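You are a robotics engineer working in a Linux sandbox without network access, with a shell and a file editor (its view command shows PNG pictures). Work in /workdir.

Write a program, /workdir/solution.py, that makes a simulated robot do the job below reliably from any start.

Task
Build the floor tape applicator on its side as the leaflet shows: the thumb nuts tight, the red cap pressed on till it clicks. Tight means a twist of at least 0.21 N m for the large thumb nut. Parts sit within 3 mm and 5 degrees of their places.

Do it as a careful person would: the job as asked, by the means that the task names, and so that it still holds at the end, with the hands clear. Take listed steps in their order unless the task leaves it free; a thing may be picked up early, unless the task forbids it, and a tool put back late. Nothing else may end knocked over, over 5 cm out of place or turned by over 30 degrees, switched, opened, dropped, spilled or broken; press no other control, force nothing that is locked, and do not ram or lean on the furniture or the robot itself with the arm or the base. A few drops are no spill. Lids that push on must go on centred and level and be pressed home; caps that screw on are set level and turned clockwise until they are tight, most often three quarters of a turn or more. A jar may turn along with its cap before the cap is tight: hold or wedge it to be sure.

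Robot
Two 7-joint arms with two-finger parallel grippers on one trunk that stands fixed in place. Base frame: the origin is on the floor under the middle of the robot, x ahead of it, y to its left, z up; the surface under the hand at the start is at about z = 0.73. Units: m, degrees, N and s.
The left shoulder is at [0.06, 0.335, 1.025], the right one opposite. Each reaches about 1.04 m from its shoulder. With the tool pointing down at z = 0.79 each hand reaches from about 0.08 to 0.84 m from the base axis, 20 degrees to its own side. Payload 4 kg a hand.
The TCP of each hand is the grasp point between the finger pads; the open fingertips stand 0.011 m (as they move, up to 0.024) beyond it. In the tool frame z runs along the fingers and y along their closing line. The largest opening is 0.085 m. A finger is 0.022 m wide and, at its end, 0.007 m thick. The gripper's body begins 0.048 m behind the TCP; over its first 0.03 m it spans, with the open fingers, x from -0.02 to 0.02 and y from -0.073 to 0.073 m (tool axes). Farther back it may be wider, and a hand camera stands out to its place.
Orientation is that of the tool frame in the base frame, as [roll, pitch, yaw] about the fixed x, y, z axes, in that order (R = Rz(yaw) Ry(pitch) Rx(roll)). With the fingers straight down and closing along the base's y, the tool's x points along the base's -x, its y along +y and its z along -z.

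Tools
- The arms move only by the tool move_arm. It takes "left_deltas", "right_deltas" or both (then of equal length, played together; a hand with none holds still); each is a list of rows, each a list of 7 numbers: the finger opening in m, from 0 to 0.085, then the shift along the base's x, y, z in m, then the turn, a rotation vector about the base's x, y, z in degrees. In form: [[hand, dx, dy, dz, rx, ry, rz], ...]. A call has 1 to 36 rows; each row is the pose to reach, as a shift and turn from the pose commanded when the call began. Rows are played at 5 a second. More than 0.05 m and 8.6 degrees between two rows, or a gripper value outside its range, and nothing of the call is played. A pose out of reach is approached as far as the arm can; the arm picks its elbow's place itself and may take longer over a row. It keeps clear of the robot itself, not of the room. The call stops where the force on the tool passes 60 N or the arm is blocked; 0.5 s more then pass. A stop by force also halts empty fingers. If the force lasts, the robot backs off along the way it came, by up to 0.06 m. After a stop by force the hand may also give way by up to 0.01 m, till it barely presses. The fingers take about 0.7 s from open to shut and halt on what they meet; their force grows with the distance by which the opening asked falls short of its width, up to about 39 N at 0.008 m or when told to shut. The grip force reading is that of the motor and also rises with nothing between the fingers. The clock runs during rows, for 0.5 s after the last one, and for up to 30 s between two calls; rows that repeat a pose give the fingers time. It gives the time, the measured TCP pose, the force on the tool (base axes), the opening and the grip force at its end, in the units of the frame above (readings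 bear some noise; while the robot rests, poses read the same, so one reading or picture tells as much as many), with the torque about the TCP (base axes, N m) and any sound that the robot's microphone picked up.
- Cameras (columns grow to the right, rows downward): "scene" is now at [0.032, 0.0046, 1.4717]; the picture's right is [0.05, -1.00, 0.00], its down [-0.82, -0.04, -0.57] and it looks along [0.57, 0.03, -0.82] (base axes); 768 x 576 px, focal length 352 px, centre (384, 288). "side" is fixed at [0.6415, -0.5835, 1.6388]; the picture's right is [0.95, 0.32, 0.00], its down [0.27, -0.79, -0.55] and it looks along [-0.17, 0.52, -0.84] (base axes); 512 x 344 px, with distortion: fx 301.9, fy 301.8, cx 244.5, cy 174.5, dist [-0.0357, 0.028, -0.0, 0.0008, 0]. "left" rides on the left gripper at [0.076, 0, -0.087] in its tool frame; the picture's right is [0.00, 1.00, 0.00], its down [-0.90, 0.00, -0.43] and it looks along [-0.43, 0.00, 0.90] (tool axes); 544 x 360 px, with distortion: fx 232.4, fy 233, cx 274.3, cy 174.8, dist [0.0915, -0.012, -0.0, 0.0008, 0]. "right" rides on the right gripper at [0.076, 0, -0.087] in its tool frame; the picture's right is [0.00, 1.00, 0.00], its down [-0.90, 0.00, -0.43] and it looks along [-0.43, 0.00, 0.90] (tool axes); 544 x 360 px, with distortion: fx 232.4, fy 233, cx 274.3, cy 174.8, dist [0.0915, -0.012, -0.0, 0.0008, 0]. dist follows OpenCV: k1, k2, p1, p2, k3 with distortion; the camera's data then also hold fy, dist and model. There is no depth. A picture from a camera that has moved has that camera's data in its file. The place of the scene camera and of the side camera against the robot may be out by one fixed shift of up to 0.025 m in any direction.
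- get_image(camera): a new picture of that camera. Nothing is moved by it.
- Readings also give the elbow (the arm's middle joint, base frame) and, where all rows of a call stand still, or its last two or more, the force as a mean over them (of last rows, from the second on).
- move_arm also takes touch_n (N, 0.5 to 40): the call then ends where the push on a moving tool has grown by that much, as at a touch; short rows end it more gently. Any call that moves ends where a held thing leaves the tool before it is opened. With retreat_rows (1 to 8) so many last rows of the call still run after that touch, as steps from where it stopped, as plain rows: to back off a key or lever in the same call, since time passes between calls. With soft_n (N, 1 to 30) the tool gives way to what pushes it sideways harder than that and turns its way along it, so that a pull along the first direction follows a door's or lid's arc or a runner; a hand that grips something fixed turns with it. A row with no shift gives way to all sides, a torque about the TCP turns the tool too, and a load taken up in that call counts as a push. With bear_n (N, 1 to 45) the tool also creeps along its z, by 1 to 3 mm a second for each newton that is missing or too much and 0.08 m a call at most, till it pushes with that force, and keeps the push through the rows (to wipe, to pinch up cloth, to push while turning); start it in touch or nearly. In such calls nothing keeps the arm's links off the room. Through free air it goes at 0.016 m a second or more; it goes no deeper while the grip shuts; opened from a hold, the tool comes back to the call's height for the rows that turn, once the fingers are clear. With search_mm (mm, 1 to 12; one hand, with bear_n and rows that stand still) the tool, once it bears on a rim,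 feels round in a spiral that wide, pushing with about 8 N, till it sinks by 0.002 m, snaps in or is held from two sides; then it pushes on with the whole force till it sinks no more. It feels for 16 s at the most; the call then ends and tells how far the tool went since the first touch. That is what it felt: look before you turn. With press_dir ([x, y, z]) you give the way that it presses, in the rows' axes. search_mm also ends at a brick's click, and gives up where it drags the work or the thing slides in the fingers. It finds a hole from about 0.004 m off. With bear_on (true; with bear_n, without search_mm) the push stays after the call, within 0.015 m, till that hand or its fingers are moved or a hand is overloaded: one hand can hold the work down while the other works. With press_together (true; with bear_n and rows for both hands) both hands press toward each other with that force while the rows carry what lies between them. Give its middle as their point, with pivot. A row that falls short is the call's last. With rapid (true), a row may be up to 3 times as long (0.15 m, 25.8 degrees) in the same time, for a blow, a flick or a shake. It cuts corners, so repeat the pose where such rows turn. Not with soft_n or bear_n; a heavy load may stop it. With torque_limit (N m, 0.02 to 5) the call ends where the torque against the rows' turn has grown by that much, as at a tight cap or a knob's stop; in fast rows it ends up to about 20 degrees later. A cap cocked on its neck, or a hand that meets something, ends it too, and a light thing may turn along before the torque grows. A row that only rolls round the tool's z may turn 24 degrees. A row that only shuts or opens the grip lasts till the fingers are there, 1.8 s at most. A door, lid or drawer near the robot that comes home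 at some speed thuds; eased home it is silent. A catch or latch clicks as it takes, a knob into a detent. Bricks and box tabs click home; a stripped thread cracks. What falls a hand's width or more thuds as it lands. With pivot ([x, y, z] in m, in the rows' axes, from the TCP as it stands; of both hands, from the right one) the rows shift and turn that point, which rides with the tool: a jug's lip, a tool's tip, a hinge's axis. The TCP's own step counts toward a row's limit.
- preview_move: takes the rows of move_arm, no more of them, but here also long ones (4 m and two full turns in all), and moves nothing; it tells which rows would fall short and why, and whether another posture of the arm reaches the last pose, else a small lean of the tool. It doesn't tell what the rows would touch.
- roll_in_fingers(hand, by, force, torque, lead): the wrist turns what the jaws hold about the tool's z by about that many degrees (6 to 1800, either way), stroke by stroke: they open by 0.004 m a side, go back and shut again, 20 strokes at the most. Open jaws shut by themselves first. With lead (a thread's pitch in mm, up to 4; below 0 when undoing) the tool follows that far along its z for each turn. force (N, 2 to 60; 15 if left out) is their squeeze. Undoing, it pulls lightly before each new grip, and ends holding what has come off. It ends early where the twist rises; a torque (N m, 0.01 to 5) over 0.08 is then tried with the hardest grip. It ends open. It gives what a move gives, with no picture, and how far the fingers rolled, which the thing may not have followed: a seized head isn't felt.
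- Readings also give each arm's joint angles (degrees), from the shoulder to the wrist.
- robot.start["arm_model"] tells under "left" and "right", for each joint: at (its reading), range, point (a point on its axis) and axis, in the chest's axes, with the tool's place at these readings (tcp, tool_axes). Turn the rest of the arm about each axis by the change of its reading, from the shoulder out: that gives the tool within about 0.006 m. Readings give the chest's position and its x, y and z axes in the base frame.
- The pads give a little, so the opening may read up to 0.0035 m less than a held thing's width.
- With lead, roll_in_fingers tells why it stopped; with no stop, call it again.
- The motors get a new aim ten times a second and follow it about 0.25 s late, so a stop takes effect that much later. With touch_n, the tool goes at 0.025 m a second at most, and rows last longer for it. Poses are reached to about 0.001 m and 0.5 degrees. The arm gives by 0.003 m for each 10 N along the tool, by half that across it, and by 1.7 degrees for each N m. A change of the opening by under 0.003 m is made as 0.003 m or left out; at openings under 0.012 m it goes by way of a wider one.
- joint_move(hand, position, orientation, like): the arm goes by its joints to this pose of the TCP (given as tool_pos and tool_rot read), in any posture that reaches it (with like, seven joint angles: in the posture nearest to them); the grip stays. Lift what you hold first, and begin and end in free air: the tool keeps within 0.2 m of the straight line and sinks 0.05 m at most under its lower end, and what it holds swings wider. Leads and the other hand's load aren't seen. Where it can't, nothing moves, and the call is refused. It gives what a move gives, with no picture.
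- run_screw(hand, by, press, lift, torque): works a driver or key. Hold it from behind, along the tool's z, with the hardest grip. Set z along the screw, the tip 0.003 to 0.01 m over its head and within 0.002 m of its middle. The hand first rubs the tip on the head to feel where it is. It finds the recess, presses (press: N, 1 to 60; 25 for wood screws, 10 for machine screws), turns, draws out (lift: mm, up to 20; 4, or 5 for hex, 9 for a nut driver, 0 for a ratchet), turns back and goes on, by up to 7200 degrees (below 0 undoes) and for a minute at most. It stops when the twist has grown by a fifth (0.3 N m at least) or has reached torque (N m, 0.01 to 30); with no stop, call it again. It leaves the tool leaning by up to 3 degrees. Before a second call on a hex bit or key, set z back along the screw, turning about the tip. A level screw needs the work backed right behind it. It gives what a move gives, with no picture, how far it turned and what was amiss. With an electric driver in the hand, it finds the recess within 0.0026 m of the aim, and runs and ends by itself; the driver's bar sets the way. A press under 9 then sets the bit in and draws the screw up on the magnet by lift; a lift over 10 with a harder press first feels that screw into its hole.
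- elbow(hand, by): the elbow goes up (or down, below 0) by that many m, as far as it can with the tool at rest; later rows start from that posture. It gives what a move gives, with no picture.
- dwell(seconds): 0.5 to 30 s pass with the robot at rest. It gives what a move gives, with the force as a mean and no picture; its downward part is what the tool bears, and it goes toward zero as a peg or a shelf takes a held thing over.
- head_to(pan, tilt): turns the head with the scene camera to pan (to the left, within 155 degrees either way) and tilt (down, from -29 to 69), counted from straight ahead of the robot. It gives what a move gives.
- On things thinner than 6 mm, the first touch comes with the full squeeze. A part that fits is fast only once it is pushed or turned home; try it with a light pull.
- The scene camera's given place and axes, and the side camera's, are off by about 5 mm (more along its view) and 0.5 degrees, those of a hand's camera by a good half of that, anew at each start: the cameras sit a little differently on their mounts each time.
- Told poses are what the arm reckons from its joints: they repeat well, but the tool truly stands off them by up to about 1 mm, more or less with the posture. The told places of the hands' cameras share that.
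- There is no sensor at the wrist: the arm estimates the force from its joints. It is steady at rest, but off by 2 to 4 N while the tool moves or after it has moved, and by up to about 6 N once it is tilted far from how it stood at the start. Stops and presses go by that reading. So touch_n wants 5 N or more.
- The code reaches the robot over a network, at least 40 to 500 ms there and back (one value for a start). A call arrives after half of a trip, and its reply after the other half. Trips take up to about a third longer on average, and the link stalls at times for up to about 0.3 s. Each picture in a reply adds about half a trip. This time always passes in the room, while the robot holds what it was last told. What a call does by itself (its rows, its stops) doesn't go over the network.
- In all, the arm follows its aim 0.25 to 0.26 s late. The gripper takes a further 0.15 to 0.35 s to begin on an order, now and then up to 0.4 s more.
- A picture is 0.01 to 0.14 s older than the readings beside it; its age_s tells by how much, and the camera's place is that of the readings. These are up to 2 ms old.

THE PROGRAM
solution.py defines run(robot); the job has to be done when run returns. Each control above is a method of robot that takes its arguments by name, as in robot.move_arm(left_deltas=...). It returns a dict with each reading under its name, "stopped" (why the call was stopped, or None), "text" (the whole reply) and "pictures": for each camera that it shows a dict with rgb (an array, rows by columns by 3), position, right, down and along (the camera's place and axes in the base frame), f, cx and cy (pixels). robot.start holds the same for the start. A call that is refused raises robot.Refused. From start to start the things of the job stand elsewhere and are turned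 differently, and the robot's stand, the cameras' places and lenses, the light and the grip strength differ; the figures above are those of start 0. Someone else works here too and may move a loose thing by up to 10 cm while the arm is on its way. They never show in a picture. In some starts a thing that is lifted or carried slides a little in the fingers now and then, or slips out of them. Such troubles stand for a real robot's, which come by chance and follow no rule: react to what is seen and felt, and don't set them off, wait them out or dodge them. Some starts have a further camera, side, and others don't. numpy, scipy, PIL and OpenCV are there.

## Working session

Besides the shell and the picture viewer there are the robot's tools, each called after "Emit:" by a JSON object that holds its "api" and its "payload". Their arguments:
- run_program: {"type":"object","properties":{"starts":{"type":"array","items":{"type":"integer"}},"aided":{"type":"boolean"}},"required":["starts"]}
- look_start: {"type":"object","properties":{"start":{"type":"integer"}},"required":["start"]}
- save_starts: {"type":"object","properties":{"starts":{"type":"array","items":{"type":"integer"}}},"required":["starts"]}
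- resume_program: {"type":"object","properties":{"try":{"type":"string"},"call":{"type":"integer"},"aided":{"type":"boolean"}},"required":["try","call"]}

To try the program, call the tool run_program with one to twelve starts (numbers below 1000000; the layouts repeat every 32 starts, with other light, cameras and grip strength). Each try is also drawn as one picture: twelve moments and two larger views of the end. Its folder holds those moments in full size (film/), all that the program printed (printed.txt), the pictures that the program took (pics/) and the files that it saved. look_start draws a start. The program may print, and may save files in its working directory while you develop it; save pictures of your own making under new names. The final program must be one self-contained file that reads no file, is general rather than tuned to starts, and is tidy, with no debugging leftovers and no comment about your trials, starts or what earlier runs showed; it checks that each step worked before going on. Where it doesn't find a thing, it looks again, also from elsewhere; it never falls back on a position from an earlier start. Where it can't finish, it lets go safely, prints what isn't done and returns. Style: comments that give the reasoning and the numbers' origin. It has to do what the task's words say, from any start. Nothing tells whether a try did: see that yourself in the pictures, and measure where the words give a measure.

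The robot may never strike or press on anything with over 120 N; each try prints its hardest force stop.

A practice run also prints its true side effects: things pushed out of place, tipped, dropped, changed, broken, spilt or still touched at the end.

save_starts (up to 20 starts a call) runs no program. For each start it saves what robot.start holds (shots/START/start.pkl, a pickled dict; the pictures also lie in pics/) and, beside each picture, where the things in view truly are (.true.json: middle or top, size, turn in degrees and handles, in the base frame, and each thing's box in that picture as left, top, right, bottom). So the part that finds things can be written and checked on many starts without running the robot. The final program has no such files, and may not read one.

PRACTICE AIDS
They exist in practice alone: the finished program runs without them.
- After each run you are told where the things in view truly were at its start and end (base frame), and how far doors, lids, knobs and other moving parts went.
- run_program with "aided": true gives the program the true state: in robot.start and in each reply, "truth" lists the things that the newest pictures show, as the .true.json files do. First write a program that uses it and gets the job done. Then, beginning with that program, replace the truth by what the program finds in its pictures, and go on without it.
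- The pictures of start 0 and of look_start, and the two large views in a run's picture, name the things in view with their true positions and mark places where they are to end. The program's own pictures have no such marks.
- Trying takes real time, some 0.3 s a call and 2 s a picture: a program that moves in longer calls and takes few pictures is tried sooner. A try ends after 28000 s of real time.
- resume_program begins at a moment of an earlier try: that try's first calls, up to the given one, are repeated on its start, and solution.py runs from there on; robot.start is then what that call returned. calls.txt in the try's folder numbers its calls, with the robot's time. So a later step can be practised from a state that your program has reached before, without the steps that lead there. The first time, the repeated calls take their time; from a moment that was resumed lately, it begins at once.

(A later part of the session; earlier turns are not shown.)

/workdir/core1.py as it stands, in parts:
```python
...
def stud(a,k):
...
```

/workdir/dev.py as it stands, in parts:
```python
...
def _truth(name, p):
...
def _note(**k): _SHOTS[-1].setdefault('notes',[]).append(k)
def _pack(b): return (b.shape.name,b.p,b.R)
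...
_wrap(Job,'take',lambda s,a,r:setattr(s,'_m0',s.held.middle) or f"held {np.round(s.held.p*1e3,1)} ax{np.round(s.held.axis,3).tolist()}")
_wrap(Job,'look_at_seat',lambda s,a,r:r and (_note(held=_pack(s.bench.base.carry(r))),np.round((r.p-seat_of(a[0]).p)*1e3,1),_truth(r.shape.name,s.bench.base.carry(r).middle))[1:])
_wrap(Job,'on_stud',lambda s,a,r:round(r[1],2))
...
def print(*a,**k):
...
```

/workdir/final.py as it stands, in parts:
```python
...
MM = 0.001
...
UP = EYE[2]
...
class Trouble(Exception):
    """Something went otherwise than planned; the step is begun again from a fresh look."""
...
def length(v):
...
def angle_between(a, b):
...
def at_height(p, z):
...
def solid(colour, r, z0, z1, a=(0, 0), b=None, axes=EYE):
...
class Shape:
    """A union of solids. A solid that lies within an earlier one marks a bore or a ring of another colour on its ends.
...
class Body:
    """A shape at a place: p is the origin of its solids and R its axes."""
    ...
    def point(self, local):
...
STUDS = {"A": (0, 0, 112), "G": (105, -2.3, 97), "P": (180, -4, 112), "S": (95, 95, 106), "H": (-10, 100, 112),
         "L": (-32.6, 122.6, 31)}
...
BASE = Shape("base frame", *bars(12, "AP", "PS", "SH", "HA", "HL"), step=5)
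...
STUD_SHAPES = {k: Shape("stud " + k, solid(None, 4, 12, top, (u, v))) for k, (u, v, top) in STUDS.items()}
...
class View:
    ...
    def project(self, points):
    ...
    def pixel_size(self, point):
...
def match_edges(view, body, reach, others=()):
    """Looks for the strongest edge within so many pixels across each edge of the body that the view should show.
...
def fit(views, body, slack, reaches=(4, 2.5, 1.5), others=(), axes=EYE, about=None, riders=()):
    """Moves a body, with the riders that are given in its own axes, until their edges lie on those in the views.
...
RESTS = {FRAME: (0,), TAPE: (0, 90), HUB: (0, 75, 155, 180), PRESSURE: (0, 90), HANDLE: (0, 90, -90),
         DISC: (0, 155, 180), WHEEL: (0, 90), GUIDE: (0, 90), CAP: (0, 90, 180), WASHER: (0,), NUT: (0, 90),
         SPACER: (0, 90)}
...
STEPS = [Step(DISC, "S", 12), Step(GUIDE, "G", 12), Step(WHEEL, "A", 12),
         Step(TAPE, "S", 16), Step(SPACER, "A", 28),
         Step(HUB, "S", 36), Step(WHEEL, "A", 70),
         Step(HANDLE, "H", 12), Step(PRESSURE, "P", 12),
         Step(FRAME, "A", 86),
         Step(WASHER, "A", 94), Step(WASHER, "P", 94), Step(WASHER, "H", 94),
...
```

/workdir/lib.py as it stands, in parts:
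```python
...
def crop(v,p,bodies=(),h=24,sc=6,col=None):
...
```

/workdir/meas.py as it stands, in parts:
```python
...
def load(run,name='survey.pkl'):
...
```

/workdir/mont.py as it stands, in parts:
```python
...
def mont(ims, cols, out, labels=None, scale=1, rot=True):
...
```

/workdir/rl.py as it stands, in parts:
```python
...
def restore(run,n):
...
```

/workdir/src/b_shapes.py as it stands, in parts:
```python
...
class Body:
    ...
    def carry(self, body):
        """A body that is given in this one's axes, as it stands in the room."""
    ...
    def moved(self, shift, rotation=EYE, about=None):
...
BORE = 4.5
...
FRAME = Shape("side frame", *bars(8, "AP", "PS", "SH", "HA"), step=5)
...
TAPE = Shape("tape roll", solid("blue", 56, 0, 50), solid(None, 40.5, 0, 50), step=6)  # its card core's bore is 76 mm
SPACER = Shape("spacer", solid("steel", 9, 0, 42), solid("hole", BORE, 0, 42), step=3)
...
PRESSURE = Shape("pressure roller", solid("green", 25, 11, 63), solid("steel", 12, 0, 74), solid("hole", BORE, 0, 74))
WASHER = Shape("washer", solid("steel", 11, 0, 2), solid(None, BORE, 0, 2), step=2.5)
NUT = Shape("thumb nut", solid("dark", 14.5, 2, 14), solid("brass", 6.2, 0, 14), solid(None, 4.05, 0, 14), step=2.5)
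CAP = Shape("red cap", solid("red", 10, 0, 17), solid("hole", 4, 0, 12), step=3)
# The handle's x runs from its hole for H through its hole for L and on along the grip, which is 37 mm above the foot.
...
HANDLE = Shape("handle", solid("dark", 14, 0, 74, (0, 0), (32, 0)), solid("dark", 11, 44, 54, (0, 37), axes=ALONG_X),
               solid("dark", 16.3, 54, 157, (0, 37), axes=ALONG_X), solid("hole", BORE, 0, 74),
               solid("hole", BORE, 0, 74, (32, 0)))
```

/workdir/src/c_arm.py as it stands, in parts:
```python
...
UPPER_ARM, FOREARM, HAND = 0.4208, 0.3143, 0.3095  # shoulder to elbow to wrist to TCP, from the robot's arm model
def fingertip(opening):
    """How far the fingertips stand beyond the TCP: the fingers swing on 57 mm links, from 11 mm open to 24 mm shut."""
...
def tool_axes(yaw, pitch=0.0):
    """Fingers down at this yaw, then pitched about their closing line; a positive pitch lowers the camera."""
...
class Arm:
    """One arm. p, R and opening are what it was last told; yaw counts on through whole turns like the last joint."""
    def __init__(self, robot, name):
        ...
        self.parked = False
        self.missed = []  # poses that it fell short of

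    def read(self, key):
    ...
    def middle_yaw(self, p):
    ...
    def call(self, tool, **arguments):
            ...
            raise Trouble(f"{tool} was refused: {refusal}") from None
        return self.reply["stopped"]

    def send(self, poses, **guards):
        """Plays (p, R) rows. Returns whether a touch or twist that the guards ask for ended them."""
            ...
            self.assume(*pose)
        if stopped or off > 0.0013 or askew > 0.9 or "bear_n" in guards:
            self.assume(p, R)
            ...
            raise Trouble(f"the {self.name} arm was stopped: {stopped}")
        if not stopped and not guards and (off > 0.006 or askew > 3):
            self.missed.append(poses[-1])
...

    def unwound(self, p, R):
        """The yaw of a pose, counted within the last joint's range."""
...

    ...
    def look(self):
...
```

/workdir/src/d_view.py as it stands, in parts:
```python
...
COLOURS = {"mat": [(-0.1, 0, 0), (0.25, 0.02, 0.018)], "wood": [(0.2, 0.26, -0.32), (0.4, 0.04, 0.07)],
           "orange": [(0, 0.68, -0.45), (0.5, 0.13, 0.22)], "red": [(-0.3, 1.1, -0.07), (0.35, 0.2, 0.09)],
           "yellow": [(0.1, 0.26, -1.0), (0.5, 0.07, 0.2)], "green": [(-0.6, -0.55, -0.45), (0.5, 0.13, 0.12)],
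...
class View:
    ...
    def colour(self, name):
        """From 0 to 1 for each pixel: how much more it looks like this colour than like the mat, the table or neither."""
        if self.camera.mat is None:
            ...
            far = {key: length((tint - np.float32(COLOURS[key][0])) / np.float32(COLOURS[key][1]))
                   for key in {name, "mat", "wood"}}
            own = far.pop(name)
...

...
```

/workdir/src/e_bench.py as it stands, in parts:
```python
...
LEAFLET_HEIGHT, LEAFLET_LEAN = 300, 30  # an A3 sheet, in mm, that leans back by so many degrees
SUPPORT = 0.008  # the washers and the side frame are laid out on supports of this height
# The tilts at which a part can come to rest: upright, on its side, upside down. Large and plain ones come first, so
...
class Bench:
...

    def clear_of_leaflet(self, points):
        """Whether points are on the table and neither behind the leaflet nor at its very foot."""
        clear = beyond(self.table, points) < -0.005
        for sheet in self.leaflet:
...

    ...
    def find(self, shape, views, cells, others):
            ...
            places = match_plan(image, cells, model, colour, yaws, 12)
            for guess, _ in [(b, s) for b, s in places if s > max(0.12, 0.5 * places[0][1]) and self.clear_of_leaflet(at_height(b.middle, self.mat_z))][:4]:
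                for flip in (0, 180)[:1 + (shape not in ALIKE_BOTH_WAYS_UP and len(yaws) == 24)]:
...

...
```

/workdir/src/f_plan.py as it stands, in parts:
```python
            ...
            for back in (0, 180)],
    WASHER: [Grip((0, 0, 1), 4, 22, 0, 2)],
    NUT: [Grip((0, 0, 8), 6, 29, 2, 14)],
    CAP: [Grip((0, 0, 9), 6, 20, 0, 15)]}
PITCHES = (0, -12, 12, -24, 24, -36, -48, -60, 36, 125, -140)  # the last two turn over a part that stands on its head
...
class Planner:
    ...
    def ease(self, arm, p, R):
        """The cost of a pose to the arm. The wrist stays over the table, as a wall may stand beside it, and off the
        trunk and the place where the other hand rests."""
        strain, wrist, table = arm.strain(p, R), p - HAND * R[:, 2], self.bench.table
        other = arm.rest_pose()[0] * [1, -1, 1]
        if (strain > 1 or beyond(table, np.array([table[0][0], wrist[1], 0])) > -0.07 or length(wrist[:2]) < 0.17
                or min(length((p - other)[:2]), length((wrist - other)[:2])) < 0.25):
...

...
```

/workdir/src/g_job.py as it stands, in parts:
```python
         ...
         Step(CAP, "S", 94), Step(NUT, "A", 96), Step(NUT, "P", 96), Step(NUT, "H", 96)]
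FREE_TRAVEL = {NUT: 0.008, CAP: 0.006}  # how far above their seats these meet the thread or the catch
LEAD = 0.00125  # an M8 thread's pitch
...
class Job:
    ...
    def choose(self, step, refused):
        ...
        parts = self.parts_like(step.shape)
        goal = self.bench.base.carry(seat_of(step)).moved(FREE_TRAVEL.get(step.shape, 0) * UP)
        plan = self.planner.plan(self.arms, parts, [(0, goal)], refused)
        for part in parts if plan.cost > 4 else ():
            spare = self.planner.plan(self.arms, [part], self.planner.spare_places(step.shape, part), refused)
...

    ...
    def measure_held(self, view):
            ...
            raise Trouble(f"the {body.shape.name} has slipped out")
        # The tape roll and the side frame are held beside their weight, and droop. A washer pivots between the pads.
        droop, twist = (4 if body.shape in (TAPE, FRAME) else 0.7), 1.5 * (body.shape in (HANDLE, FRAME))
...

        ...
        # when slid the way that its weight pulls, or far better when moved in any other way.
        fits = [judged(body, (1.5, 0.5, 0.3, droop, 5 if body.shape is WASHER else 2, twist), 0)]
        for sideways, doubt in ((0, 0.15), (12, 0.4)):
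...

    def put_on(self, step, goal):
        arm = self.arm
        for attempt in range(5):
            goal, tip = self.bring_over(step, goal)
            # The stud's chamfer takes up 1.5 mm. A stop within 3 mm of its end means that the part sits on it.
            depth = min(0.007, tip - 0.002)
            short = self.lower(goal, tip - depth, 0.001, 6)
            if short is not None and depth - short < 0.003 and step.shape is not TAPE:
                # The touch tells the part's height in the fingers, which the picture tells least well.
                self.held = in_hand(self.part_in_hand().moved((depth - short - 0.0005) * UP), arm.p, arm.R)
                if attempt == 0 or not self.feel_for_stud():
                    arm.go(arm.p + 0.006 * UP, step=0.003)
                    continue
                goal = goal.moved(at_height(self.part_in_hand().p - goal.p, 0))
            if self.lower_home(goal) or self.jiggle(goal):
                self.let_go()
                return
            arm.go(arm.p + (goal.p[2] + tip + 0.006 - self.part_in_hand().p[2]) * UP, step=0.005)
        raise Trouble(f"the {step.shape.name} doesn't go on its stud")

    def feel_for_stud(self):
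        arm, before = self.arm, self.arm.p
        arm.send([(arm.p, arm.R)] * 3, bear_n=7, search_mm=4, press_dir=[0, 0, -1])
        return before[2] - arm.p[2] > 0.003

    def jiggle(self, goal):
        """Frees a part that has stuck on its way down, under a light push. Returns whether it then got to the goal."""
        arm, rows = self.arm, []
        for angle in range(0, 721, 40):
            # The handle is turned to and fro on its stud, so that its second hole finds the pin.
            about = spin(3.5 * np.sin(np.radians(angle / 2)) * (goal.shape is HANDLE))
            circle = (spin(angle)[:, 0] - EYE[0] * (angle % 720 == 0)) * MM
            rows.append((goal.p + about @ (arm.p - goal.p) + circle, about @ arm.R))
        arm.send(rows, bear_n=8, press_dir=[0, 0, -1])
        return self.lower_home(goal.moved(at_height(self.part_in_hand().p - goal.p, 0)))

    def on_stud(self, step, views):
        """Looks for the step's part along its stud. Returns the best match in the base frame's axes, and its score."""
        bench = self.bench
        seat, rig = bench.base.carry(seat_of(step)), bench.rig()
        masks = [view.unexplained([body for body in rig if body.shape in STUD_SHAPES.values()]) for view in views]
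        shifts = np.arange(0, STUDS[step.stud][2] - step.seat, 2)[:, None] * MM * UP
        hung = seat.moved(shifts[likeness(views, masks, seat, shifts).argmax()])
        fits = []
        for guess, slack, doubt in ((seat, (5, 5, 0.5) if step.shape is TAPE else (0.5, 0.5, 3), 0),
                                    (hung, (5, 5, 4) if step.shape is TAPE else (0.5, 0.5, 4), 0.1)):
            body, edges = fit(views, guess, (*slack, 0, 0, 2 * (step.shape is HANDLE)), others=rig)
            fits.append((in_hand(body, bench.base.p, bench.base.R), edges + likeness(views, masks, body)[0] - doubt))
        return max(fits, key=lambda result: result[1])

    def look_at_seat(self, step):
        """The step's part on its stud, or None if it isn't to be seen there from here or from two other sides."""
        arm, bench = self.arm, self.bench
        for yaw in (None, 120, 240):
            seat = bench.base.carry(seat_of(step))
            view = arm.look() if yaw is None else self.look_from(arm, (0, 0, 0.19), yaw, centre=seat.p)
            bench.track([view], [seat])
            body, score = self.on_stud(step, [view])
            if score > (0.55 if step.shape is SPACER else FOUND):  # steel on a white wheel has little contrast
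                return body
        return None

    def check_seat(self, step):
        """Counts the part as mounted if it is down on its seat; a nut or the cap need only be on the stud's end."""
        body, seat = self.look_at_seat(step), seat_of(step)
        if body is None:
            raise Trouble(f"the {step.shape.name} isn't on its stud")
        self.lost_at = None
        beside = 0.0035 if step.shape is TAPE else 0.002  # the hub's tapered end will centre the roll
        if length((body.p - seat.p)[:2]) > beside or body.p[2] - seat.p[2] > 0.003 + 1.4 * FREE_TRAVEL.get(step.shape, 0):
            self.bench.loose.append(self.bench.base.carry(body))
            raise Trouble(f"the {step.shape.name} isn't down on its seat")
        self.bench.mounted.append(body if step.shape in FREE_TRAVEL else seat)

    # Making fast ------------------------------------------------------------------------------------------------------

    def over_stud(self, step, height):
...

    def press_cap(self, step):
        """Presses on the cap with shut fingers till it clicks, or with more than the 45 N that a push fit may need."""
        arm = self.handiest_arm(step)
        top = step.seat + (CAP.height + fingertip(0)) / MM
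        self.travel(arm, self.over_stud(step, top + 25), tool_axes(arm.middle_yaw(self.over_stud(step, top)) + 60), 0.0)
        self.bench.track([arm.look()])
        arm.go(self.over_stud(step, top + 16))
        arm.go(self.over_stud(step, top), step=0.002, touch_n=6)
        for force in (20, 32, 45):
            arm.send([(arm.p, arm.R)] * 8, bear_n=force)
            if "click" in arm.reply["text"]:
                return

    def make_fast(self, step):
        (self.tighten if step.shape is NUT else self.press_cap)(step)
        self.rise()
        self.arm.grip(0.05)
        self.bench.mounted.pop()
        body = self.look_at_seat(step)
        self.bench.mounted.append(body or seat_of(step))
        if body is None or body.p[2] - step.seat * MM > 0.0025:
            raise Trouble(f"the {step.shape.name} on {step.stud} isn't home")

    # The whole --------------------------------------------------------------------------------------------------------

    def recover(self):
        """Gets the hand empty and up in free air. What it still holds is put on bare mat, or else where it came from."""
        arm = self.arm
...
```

```bash
cd /workdir && export OMP_NUM_THREADS=1 && cat > t33.py <<'E'
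from rl import *
SH={s.name:s for s in (BASE,*RESTS,*STUD_SHAPES.values())}
un=lambda t:Body(SH[t[0]],t[1],t[2])
ims=[];lab=[]
for s in range(6):
    run=f'023_start{s}'; S=pickle.load(open(f'runs/{run}/state.pkl','rb')); calls=sorted(S)
    for i,c in enumerate(calls):
        n=S[c]['n']; step=STEPS[n]; b,V,D=restore(run,n) if n in (0,10) else (b,V,D); out=[]
        for k in [k for k in D if c<k<(calls+[9999])[i+1]]:
            N=D[k].get('notes',[]); T=[x for x in N if 'track' in x]; H=[x for x in N if 'held' in x]
            if not(T and H) or D[k]['hand'][2]>0.06 : continue
            rig=[un(t) for t in T[0]['track']]; held=un(H[0]['held']); v=V(k); top=STUDS[step.stud][2]
            if abs(held.p[2]-b.mat_z-step.seat*MM)<0.005: continue
            sh=Shape('s',solid(None,4,top-30,top-0.8,STUDS[step.stud][:2]),step=2)
            st=Body(sh,rig[0].p,rig[0].R); oth=[held]+[r for r in rig if r.shape is not STUD_SHAPES[step.stud]]
            f,q=fit([v],st,(1.5,1.5,0,0,0,0),(3,2,1.5),oth); cnt=np.isfinite(match_edges(v,f,1.5,oth)[:,3]).sum()
            out.append(f"{np.round((f.p-st.p)@D[k]['hand'][1]*1e3,1)[:2]} q{q:.1f}/{cnt}")
            if s in(0,5) and n>=10 and len(ims)<12: ims.append(crop(v,f.point(np.array([*STUDS[step.stud][:2],top-5])*MM),[f],20,8)); lab.append(k)
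        if s in (0,5) or n>=10: print(s,n,step.shape.name,*out[:3])
mont(ims,4,'v/a.png',lab)
E
python3 t33.py
```

```text
0 0 spool disc [0. 0.] q0.0/0 [0. 0.] q0.0/0
0 1 guide roller [ 1.1 -0.2] q0.6/26 [ 0.4 -0.3] q0.2/6
0 2 wheel [0. 0.] q0.0/0 [0. 0.] q0.0/0
0 3 tape roll [0. 0.] q0.0/0 [0. 0.] q0.0/0
0 4 spacer [ 0.9 -0.4] q0.6/28 [-0.  -0.4] q0.3/13
0 5 spool hub [0. 0.] q0.0/0 [0. 0.] q0.0/0
0 6 wheel [0. 0.] q0.0/0 [0. 0.] q0.0/0
0 7 handle [0. 0.] q0.0/0 [0. 0.] q0.0/0
0 8 pressure roller [0. 0.] q0.0/0 [0. 0.] q0.0/0
0 9 side frame [-0.1 -0.2] q0.1/8 [0.5 0.6] q0.1/2
0 10 washer [-1.5 -0.7] q0.7/17 [ 0.  -0.5] q0.3/6
0 11 washer [ 0.5 -0.5] q0.9/22 [-0.1 -0.2] q0.2/5 [0.1 1. ] q0.1/4
1 10 washer [-0.9  0. ] q0.6/21 [0.1 0.2] q0.3/6
1 11 washer [-1.5 -0.1] q0.7/18 [-0.1  0. ] q0.3/6
1 12 washer [0.9 0.2] q0.7/22 [-0.1  0.2] q0.2/4
1 13 red cap [0.  0.7] q0.3/12 [0. 0.] q0.0/0 [-0.2 -0.7] q0.5/10
2 10 washer [-1.2 -0.3] q0.7/18 [-0.  -0.4] q0.2/6
2 11 washer [ 0.6 -0.3] q0.6/18 [0.1 0.9] q0.1/5 [0.1 0.5] q0.1/5
2 12 washer [ 0.9 -0.4] q0.8/17 [-0.  -0.2] q0.2/4
2 13 red cap [ 0.6 -0.2] q0.4/18 [0. 0.] q0.0/0 [0. 0.] q0.0/0
3 10 washer [ 0.5 -0.4] q0.7/19 [-0.  -0.5] q0.2/5
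3 11 washer [ 0.4 -0.3] q0.6/20 [ 0.  -0.6] q0.2/6 [-0.  -0.6] q0.2/5
3 12 washer [-0.1  0.3] q0.2/6 [0. 0.] q0.0/0
3 13 red cap [ 0.5 -0.9] q0.7/18 [0. 0.] q0.0/0
4 10 washer [-1.8 -0.1] q0.7/17 [-0.1 -0.2] q0.2/4
4 11 washer [ 0.2 -0.3] q0.7/21 [ 0.1 -0.1] q0.1/6 [-0.1  0.4] q0.2/6
4 12 washer [ 0.7 -0.3] q0.8/22 [-0.1 -0.5] q0.3/6
4 13 red cap [ 0.5 -0.3] q0.5/17 [0. 0.] q0.0/0
5 0 spool disc [0. 0.] q0.0/0 [0. 0.] q0.0/0
5 1 guide roller [ 0.1 -0. ] q0.5/27 [-0.   0.2] q0.2/5
5 2 wheel [0. 0.] q0.0/0 [0. 0.] q0.0/0
5 3 tape roll [0. 0.] q0.0/0 [0. 0.] q0.0/0
5 4 spacer [-1.   0.1] q0.6/26 [0.3 0.1] q0.6/13
5 5 spool hub [0. 0.] q0.0/0 [0. 0.] q0.0/0
5 6 wheel [0. 0.] q0.0/0 [0. 0.] q0.0/0
5 7 handle [ 0.5 -0.1] q0.0/2 [0. 0.] q0.0/0
5 8 pressure roller [0. 0.] q0.0/0 [-0.  0.] q0.0/0
5 9 side frame [0. 0.] q0.0/0 [0. 0.] q0.0/0
5 10 washer [-1.   0.4] q0.7/17 [0.1 0.1] q0.3/6 [0.5 0.7] q0.3/13
5 11 washer [ 0.1 -0.1] q0.5/15 [-0.  0.] q0.0/0 [0. 0.] q0.0/0
5 12 washer [ 0.4 -0.3] q0.8/17 [-0.1 -0.3] q0.2/4
5 13 red cap [0.2 0.7] q0.4/11 [ 0.6 -0.7] q0.3/9 [0. 0.] q0.0/0
```

View /workdir/v/a.png

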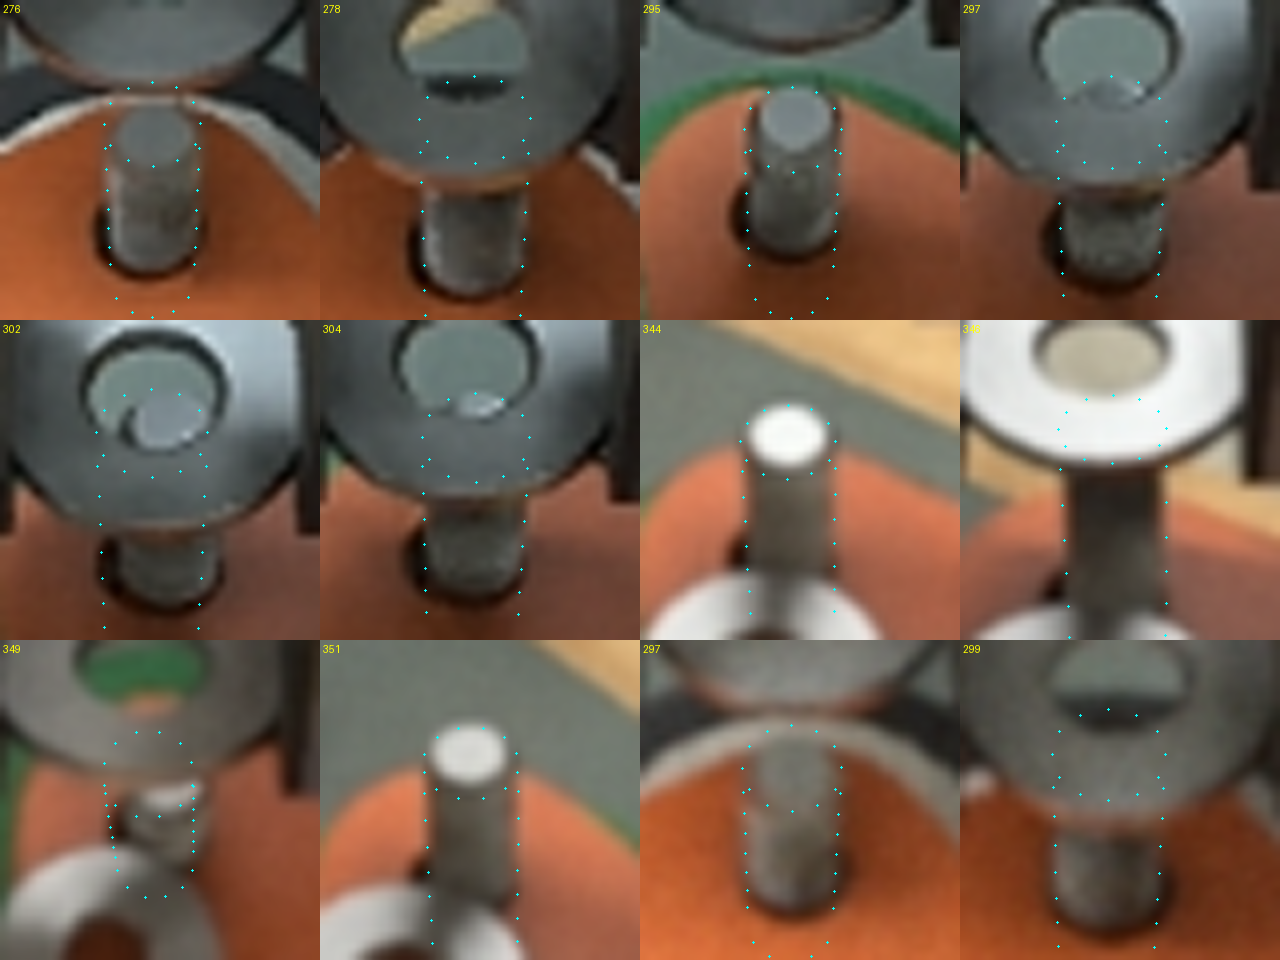

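```bash
cd /workdir && export OMP_NUM_THREADS=1 && cat > t34.py <<'E'
from rl import *
# tint statistics of the cap's pixels
out=[]
for run,n,p in (('023_start3',349,(719.4,-464.1,748)),('023_start3',351,(719.4,-464.1,748)),('023_start2',329,(320.2,-348.3,748)),('023_start2',332,(320.2,-348.3,748)),('023_start3',359,None),('023_start3',361,None),('023_start2',340,None),('023_start2',345,None),('023_start2',349,None),('023_start3',367,(584.5,-94,843)),('023_start4',345,None),('023_start4',347,None)):
    b,V,D=restore(run,13)
    if n not in D: print(run,n,[k for k in D if 335<k<355]); continue
    v=V(n); d=D[n]; p=d['hand'][0]+0.021*d['hand'][1][:,2] if p is None else np.array(p)*MM
    c=v.project(p); r=0.007/v.pixel_size(p); yy,xx=np.mgrid[:v.rgb.shape[0],:v.rgb.shape[1]]; m=np.hypot(xx-c[0],yy-c[1])<r
    t=(v.tint-v.camera.mat)[m]; print(run,n,np.percentile(t,[5,50,95],axis=0).T.round(2).tolist())
b,V,D=restore('023_start3',13); v=V(367); t=(v.tint-v.camera.mat); m=(t[...,1]>0.5)&(t[...,2]<-0.2)&(t[...,2]>-0.9); print('orange',np.percentile(t[m],[5,50,95,99],axis=0).T.round(2).tolist())
E
python3 t34.py
```

```text
023_start3 349 [[-0.46, -0.23, 0.06], [0.87, 1.1, 1.24], [-0.12, -0.07, -0.01]]
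023_start3 351 [[-1.03, -0.8, -0.63], [0.94, 1.1, 1.21], [-0.17, -0.12, -0.05]]
023_start2 329 [[-0.06, 0.14, 0.32], [0.79, 0.96, 1.12], [-0.07, -0.03, 0.0]]
023_start2 332 [[-1.36, -0.41, 0.17], [0.66, 1.01, 1.37], [-0.23, -0.03, 0.03]]
023_start3 359 [[-1.66, -1.29, -1.05], [1.11, 1.32, 1.51], [-0.42, -0.23, -0.12]]
023_start3 361 [[-1.51, -1.13, -0.91], [1.03, 1.28, 1.48], [-0.49, -0.21, -0.09]]
023_start2 340 [[-1.74, -0.93, -0.44], [0.84, 1.2, 1.52], [-0.4, -0.1, 0.0]]
023_start2 345 [[-1.98, -1.41, -0.77], [1.02, 1.41, 1.6], [-0.36, -0.21, -0.07]]
023_start2 349 [[-0.8, -0.46, -0.1], [1.19, 1.34, 1.41], [-0.2, -0.14, -0.06]]
023_start3 367 [[-1.2, -0.53, -0.24], [0.92, 1.14, 1.47], [-0.5, -0.09, -0.02]]
023_start4 345 [336, 344, 346, 352, 354]
023_start4 347 [336, 344, 346, 352, 354]
orange [[-1.1, -0.14, 0.29, 0.31], [0.6, 0.7, 0.88, 1.08], [-0.84, -0.41, -0.27, -0.22]]
```

```bash
cd /workdir && cat > ed.py <<'E'
def sub(path,*pairs):
    p='/workdir/src/'+path; s=open(p).read()
    for a,b in zip(pairs[::2],pairs[1::2]):
        assert s.count(a)==1,(s.count(a),a[:80])
        s=s.replace(a,b)
    open(p,'w').write(s)
def between(path,a,b,new):
    p='/workdir/src/'+path; s=open(p).read(); i=s.index(a); j=s.index(b,i); open(p,'w').write(s[:i]+new+s[j:])
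E
python3 - <<'E'
from ed import *
sub('b_shapes.py','solid("steel", 11, 0, 2), solid(None, BORE, 0, 2), step=2.5','solid("steel", 10.75, 0, 2), solid(None, 5, 0, 2), step=2.5',
'''CAP = Shape("red cap", solid("red", 10, 0, 17), solid("hole", 4, 0, 12), step=3)''',
'''CAP = Shape("red cap", solid("red", 10, 0, 13.7), solid("hole", 4.2, 0, 12), step=2.5)
CAP_HEIGHT = 17  # with its low dome, which shows no edges''')
sub('d_view.py','"red": [(-0.3, 1.1, -0.07), (0.35, 0.2, 0.09)]','"red": [(-0.7, 1.2, -0.12), (0.6, 0.2, 0.13)]',
'for key in {name, "mat", "wood"}','for key in {name, "mat", "wood", "orange"}',
'how much more it looks like this colour than like the mat, the table or neither.','how much more it looks like this colour than like the mat, the table, the frames\n        or none of them.')
sub('c_arm.py','''    def unwound(self, p, R):''','''    def bear(self, poses, force, **more):
        """Plays rows while pushing straight down with this force. Returns the lowest place of the TCP.

        The arm yields by 0.75 mm for each newton, so its told pose ends far under the true one. It is drawn up till
        the hand follows, and the two agree again.
        """
        self.send(poses, bear_n=force, press_dir=[0, 0, -1], **more)
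        low, rise = self.p, 0.0006 * max(self.read("wrist_force")[2], 4)
        for _ in range(8):
            self.send([(self.p + share * rise * UP, self.R) for share in (0.5, 1)], pressing=True)
            if self.p[2] > low[2] + 0.0012:
                break
            rise = 0.0025
        return low

    def unwound(self, p, R):''',
'''    def send(self, poses, **guards):''','''    def send(self, poses, pressing=False, **guards):''',
'''askew > 0.9 or "bear_n" in guards:''','''askew > 0.9 or pressing or "bear_n" in guards:''',
'''        if not stopped and not guards and (off''','''        if not stopped and not guards and not pressing and (off''',
'''        return self.reply["stopped"]''','''        self.clicks += any(word in line for line in self.reply["text"].splitlines() if line.startswith("heard")
                           for word in ("click", "snap"))
        return self.reply["stopped"]''',
'''        self.missed = []  # poses that it fell short of''','''        self.missed = []  # poses that it fell short of
        self.clicks = 0  # how many of its calls a click was heard in''')
sub('e_bench.py','''    def clear_of_leaflet(self, points):
        """Whether points are on the table and neither behind the leaflet nor at its very foot."""
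        clear = beyond(self.table, points) < -0.005''','''    def off_wall(self, points):
        """How far points are from the wall, which runs along the table's left edge."""
        centre, axes, half = self.table
        return centre[1] + abs(axes[1, :2]) @ half - points[..., 1]

    def within_work(self, points):
        """Whether a part can be at these points: on the table, neither behind the leaflet nor at its very foot, and
        not among the other people's things along the wall."""
        clear = (beyond(self.table, points) < -0.005) & (self.off_wall(points) > WALL_ROOM)''',
'self.clear_of_leaflet(at_height','self.within_work(at_height',
'''SUPPORT = 0.008''','''WALL_ROOM = 0.15  # the hand's camera sweeps 0.1 m round the fingers
SUPPORT = 0.008''')
sub('f_plan.py','''The wrist stays over the table, as a wall may stand beside it, and off the
        trunk and the place where the other hand rests."""
        strain, wrist, table = arm.strain(p, R), p - HAND * R[:, 2], self.bench.table''','''The hand keeps off the wall, the trunk and the other hand's resting place."""
        strain, wrist = arm.strain(p, R), p - HAND * R[:, 2]''',
'''beyond(table, np.array([table[0][0], wrist[1], 0])) > -0.07 or''','''self.bench.off_wall(np.array([p, wrist])).min() < WALL_ROOM - 0.02 or''',
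'WASHER: [Grip((0, 0, 1), 4, 22, 0, 2)]','WASHER: [Grip((0, 0, 1), 4, 21.5, 0, 2)]',
'CAP: [Grip((0, 0, 9), 6, 20, 0, 15)]','CAP: [Grip((0, 0, 8), 6, 20, 0, 13.7)]')
sub('g_job.py','CAP: 0.006}','CAP: 0.002}',
'''        goal = self.bench.base.carry(seat_of(step)).moved(FREE_TRAVEL.get(step.shape, 0) * UP)
''','''        goal = self.bench.base.carry(seat_of(step)).moved(FREE_TRAVEL.get(step.shape, 0) * UP)
        parts = [part for part in parts if length((part.p - goal.p)[:2]) < 0.008] or parts  # one stuck on the stud goes first
''',
'''A washer pivots between the pads.''','',
'''droop, 5 if body.shape is WASHER else 2, twist), 0)]''','''droop, 1, twist), 0)]''')
between('g_job.py','    def put_on(self','    def jiggle(self','''    def put_on(self, step, goal):
        arm = self.arm
        for _ in range(5):
            goal, tip = self.bring_over(step, goal)
            # The stud's tapered end leads a part in from 1.5 mm beside it. A stop within 3 mm of the end is a miss.
            depth = min(0.007, tip - 0.002)
            short = self.lower(goal, tip - depth, 0.001, 7)
            on = short is None or depth - short > 0.003 or step.shape is TAPE
            if not on and depth - short < -0.0012:
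                # It hangs lower in the fingers than the picture told, and the aim rests on that height.
                self.held = in_hand(self.part_in_hand().moved((depth - short) * UP), arm.p, arm.R)
            elif not on:
                low = arm.bear([(arm.p, arm.R)] * 3, 7, search_mm=3)
                on = hand_for(goal, self.held)[0][2] + tip - low[2] > 0.0035
                goal = goal.moved(at_height(self.part_in_hand().p - goal.p, 0) * on)
            if on and (self.lower_home(goal) or self.jiggle(goal)) and not self.has_tipped():
                self.let_go()
                return
            arm.go(arm.p + (goal.p[2] + tip + 0.006 - self.part_in_hand().p[2]) * UP, step=0.005)
        raise Trouble(f"the {step.shape.name} doesn't go on its stud")

    def has_tipped(self):
        """A washer that misses the stud turns between the pads under less force than can be felt."""
        if self.held.shape is not WASHER:
            return False
        before = self.held
        self.measure_held(self.arm.look())
        tipped, self.held = angle_between(self.held.axis, before.axis) > 25, before
        return tipped

''')
sub('g_job.py','''        arm.send(rows, bear_n=8, press_dir=[0, 0, -1])''','''        arm.bear(rows, 8)''')
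between('g_job.py','    def on_stud(self','    # Making fast','''    def on_stud(self, step, views):
        """Looks for the step's part along its stud. Returns the best match in the base frame's axes, and its score."""
        bench = self.bench
        seat, rig = bench.base.carry(seat_of(step)), bench.rig()
        masks = [view.unexplained([body for body in rig if body.shape in STUD_SHAPES.values()]) for view in views]
        shifts = np.arange(0, STUDS[step.stud][2] - step.seat, 2)[:, None] * MM * UP
        hung = seat.moved(shifts[likeness(views, masks, seat, shifts).argmax()])
        play = 5 if step.shape is TAPE else 1 if step.shape in (WASHER, FRAME) else 0.5  # of its bore on the stud
        fits = []
        for guess, slack, doubt in ((seat, 0.5, 0), (seat, 3, 0.05), (hung, 4, 0.1)):
            body, edges = fit(views, guess, (play, play, slack, 0, 0, 2 * (step.shape is HANDLE)), others=rig)
            fits.append((in_hand(body, bench.base.p, bench.base.R), edges + likeness(views, masks, body)[0] - doubt))
        return max(fits, key=lambda result: result[1])

    def look_at_seat(self, step, leeway):
        """The step's part on its stud (None if it isn't there), and whether it is down to so far over its seat.

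        One picture that shows it in place will do. Anything else is judged from three sides together.
        """
        arm, bench, seat, views = self.arm, self.bench, seat_of(step), []
        beside = 0.0035 if step.shape is TAPE else 0.0025  # the hub's tapered end will centre the roll
        for yaw in (None, 120, 240):
            views.append(arm.look() if yaw is None else self.look_from(arm, (0, 0, 0.19), yaw, centre=bench.base.point(seat.p)))
            bench.track(views, [bench.base.carry(seat)])
            body, score = self.on_stud(step, views)
            seen = score > (0.55 if step.shape is SPACER else FOUND)  # steel on a white wheel has little contrast
            if seen and length((body.p - seat.p)[:2]) < beside and body.p[2] - seat.p[2] < leeway:
                return body, True
        return body if seen else None, False

    def check_seat(self, step):
        """Counts the part as mounted if it is down on its seat; a nut or the cap need only be on the stud's end."""
        body, seated = self.look_at_seat(step, 0.003 + 1.4 * FREE_TRAVEL.get(step.shape, 0))
        if body is None:
            raise Trouble(f"the {step.shape.name} isn't on its stud")
        self.lost_at = None
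        if not seated:
            self.bench.loose.append(self.bench.base.carry(body))
            raise Trouble(f"the {step.shape.name} isn't down on its seat")
        self.bench.mounted.append(body if step.shape in FREE_TRAVEL else seat_of(step))

''')
between('g_job.py','    def press_cap(self','    # The whole','''    def press_cap(self, step):
        """Presses on the cap with shut fingers, ever harder till it clicks. A push fit takes up to 45 N."""
        arm = self.handiest_arm(step)
        top = step.seat + CAP_HEIGHT + fingertip(0) / MM
        self.travel(arm, self.over_stud(step, top + 20), tool_axes(arm.middle_yaw(self.over_stud(step, top)) + 60), 0.0)
        clicks = arm.clicks
        for force in (25, 38, 45, 45):
            self.bench.track([arm.look()])
            arm.go(self.over_stud(step, top + 12))
            arm.go(self.over_stud(step, top - 1), step=0.002, touch_n=6)
            arm.bear([(arm.p, arm.R)] * 10, force)
            if arm.clicks > clicks:
                return
            arm.go(self.over_stud(step, top + 20))
        print("No click was heard from the cap, though it took the full push.")

    def make_fast(self, step):
        (self.tighten if step.shape is NUT else self.press_cap)(step)
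        self.rise()
        self.arm.grip(0.05)
        self.bench.mounted.pop()
        body, home = self.look_at_seat(step, 0.0025)
        self.bench.mounted.append(body or seat_of(step))
        if not home:
            raise Trouble(f"the {step.shape.name} on {step.stud} isn't home")

''')
s=open('dev.py').read()
s=s.replace("""lambda s,a,r:r and (_note(held=_pack(s.bench.base.carry(r))),np.round((r.p-seat_of(a[0]).p)*1e3,1),_truth(r.shape.name,s.bench.base.carry(r).middle))[1:])""","""lambda s,a,r:r[0] and (_note(held=_pack(s.bench.base.carry(r[0]))),r[1],np.round((r[0].p-seat_of(a[0]).p)*1e3,1),_truth(r[0].shape.name,s.bench.base.carry(r[0]).middle))[1:])""")
open('dev.py','w').write(s)
E
python3 mkres.py 023_start3 13; ./build.sh res.py
```

```text
resume from call 346
```

Emit:
{"api": "resume_program", "payload": {"try": "023_start3", "call": 346, "aided": true}}

```text
start 3: the program ran to its end; ended at 1729 s after 577 calls; force stops 0; side effects: none; picture: runs/024_start3/film.png
truly, at the start (base frame, m): applicator wheel middle [0.763, 0.321, 0.745], turned 114.0 degrees; applicator wheel middle [0.754, 0.205, 0.747], turned 15.0 degrees; axle spacer middle [0.734, 0.148, 0.761], turned -177.0 degrees; pressure roller middle [0.505, -0.308, 0.777], turned -163.0 degrees; guide roller middle [0.441, -0.157, 0.777], turned -55.0 degrees; spool disc middle [0.628, -0.33, 0.75], turned -90.0 degrees; blue court tape roll middle [0.48, -0.501, 0.765], turned -8.0 degrees; spool hub middle [0.628, -0.455, 0.765], turned -90.0 degrees; applicator handle middle [0.623, 0.264, 0.777], turned -90.0 degrees; side frame middle [0.496, 0.245, 0.752], turned -90.0 degrees; steel washer middle [0.718, -0.095, 0.749], turned -90.0 degrees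; steel washer middle [0.718, -0.15, 0.749], turned -90.0 degrees; steel washer middle [0.718, -0.205, 0.749], turned -90.0 degrees; large thumb nut middle [0.73, 0.036, 0.747], turned -150.0 degrees; large thumb nut middle [0.718, -0.338, 0.747], turned -90.0 degrees; large thumb nut middle [0.718, -0.401, 0.747], turned -90.0 degrees
truly, at the end (base frame, m): applicator wheel middle [0.5, 0.005, 0.76], turned 125.0 degrees; applicator wheel middle [0.5, 0.005, 0.818], turned 28.0 degrees; axle spacer middle [0.5, 0.005, 0.789], turned 170.0 degrees; pressure roller middle [0.481, -0.174, 0.789], turned 177.0 degrees; guide roller middle [0.489, -0.099, 0.789], turned -150.0 degrees; spool disc middle [0.586, -0.097, 0.762], turned 19.0 degrees; blue court tape roll middle [0.587, -0.096, 0.781], turned 19.0 degrees; spool hub middle [0.587, -0.097, 0.801], turned -65.0 degrees; applicator handle middle [0.654, 0.053, 0.789], turned 41.0 degrees; side frame middle [0.542, -0.083, 0.83], turned -95.0 degrees; steel washer middle [0.481, -0.174, 0.835], turned -44.0 degrees; steel washer middle [0.501, 0.005, 0.835], turned 141.0 degrees; large thumb nut middle [0.601, 0.007, 0.843], turned 140.0 degrees; large thumb nut middle [0.5, 0.006, 0.844], turned 145.0 degrees; large thumb nut middle [0.481, -0.173, 0.844], turned -81.0 degrees; spool cap middle [0.587, -0.097, 0.843], turned 68.0 degrees
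thumb nut on H: move_arm was refused: row 1 steps farther than a row can; nothing moved
thumb nut on H: move_arm was refused: row 1 steps farther than a row can; nothing moved
thumb nut on H: move_arm was refused: row 1 steps farther than a row can; nothing moved
thumb nut on H: move_arm was refused: row 1 steps farther than a row can; nothing moved
thumb nut on H: move_arm was refused: row 1 steps farther than a row can; nothing moved
thumb nut on H: move_arm was refused: row 1 steps farther than a row can; nothing moved
thumb nut on H: move_arm was refused: row 1 steps farther than a row can; nothing moved
thumb nut on H: move_arm was refused: row 1 steps farther than a row can; nothing moved
The applicator is built.
```

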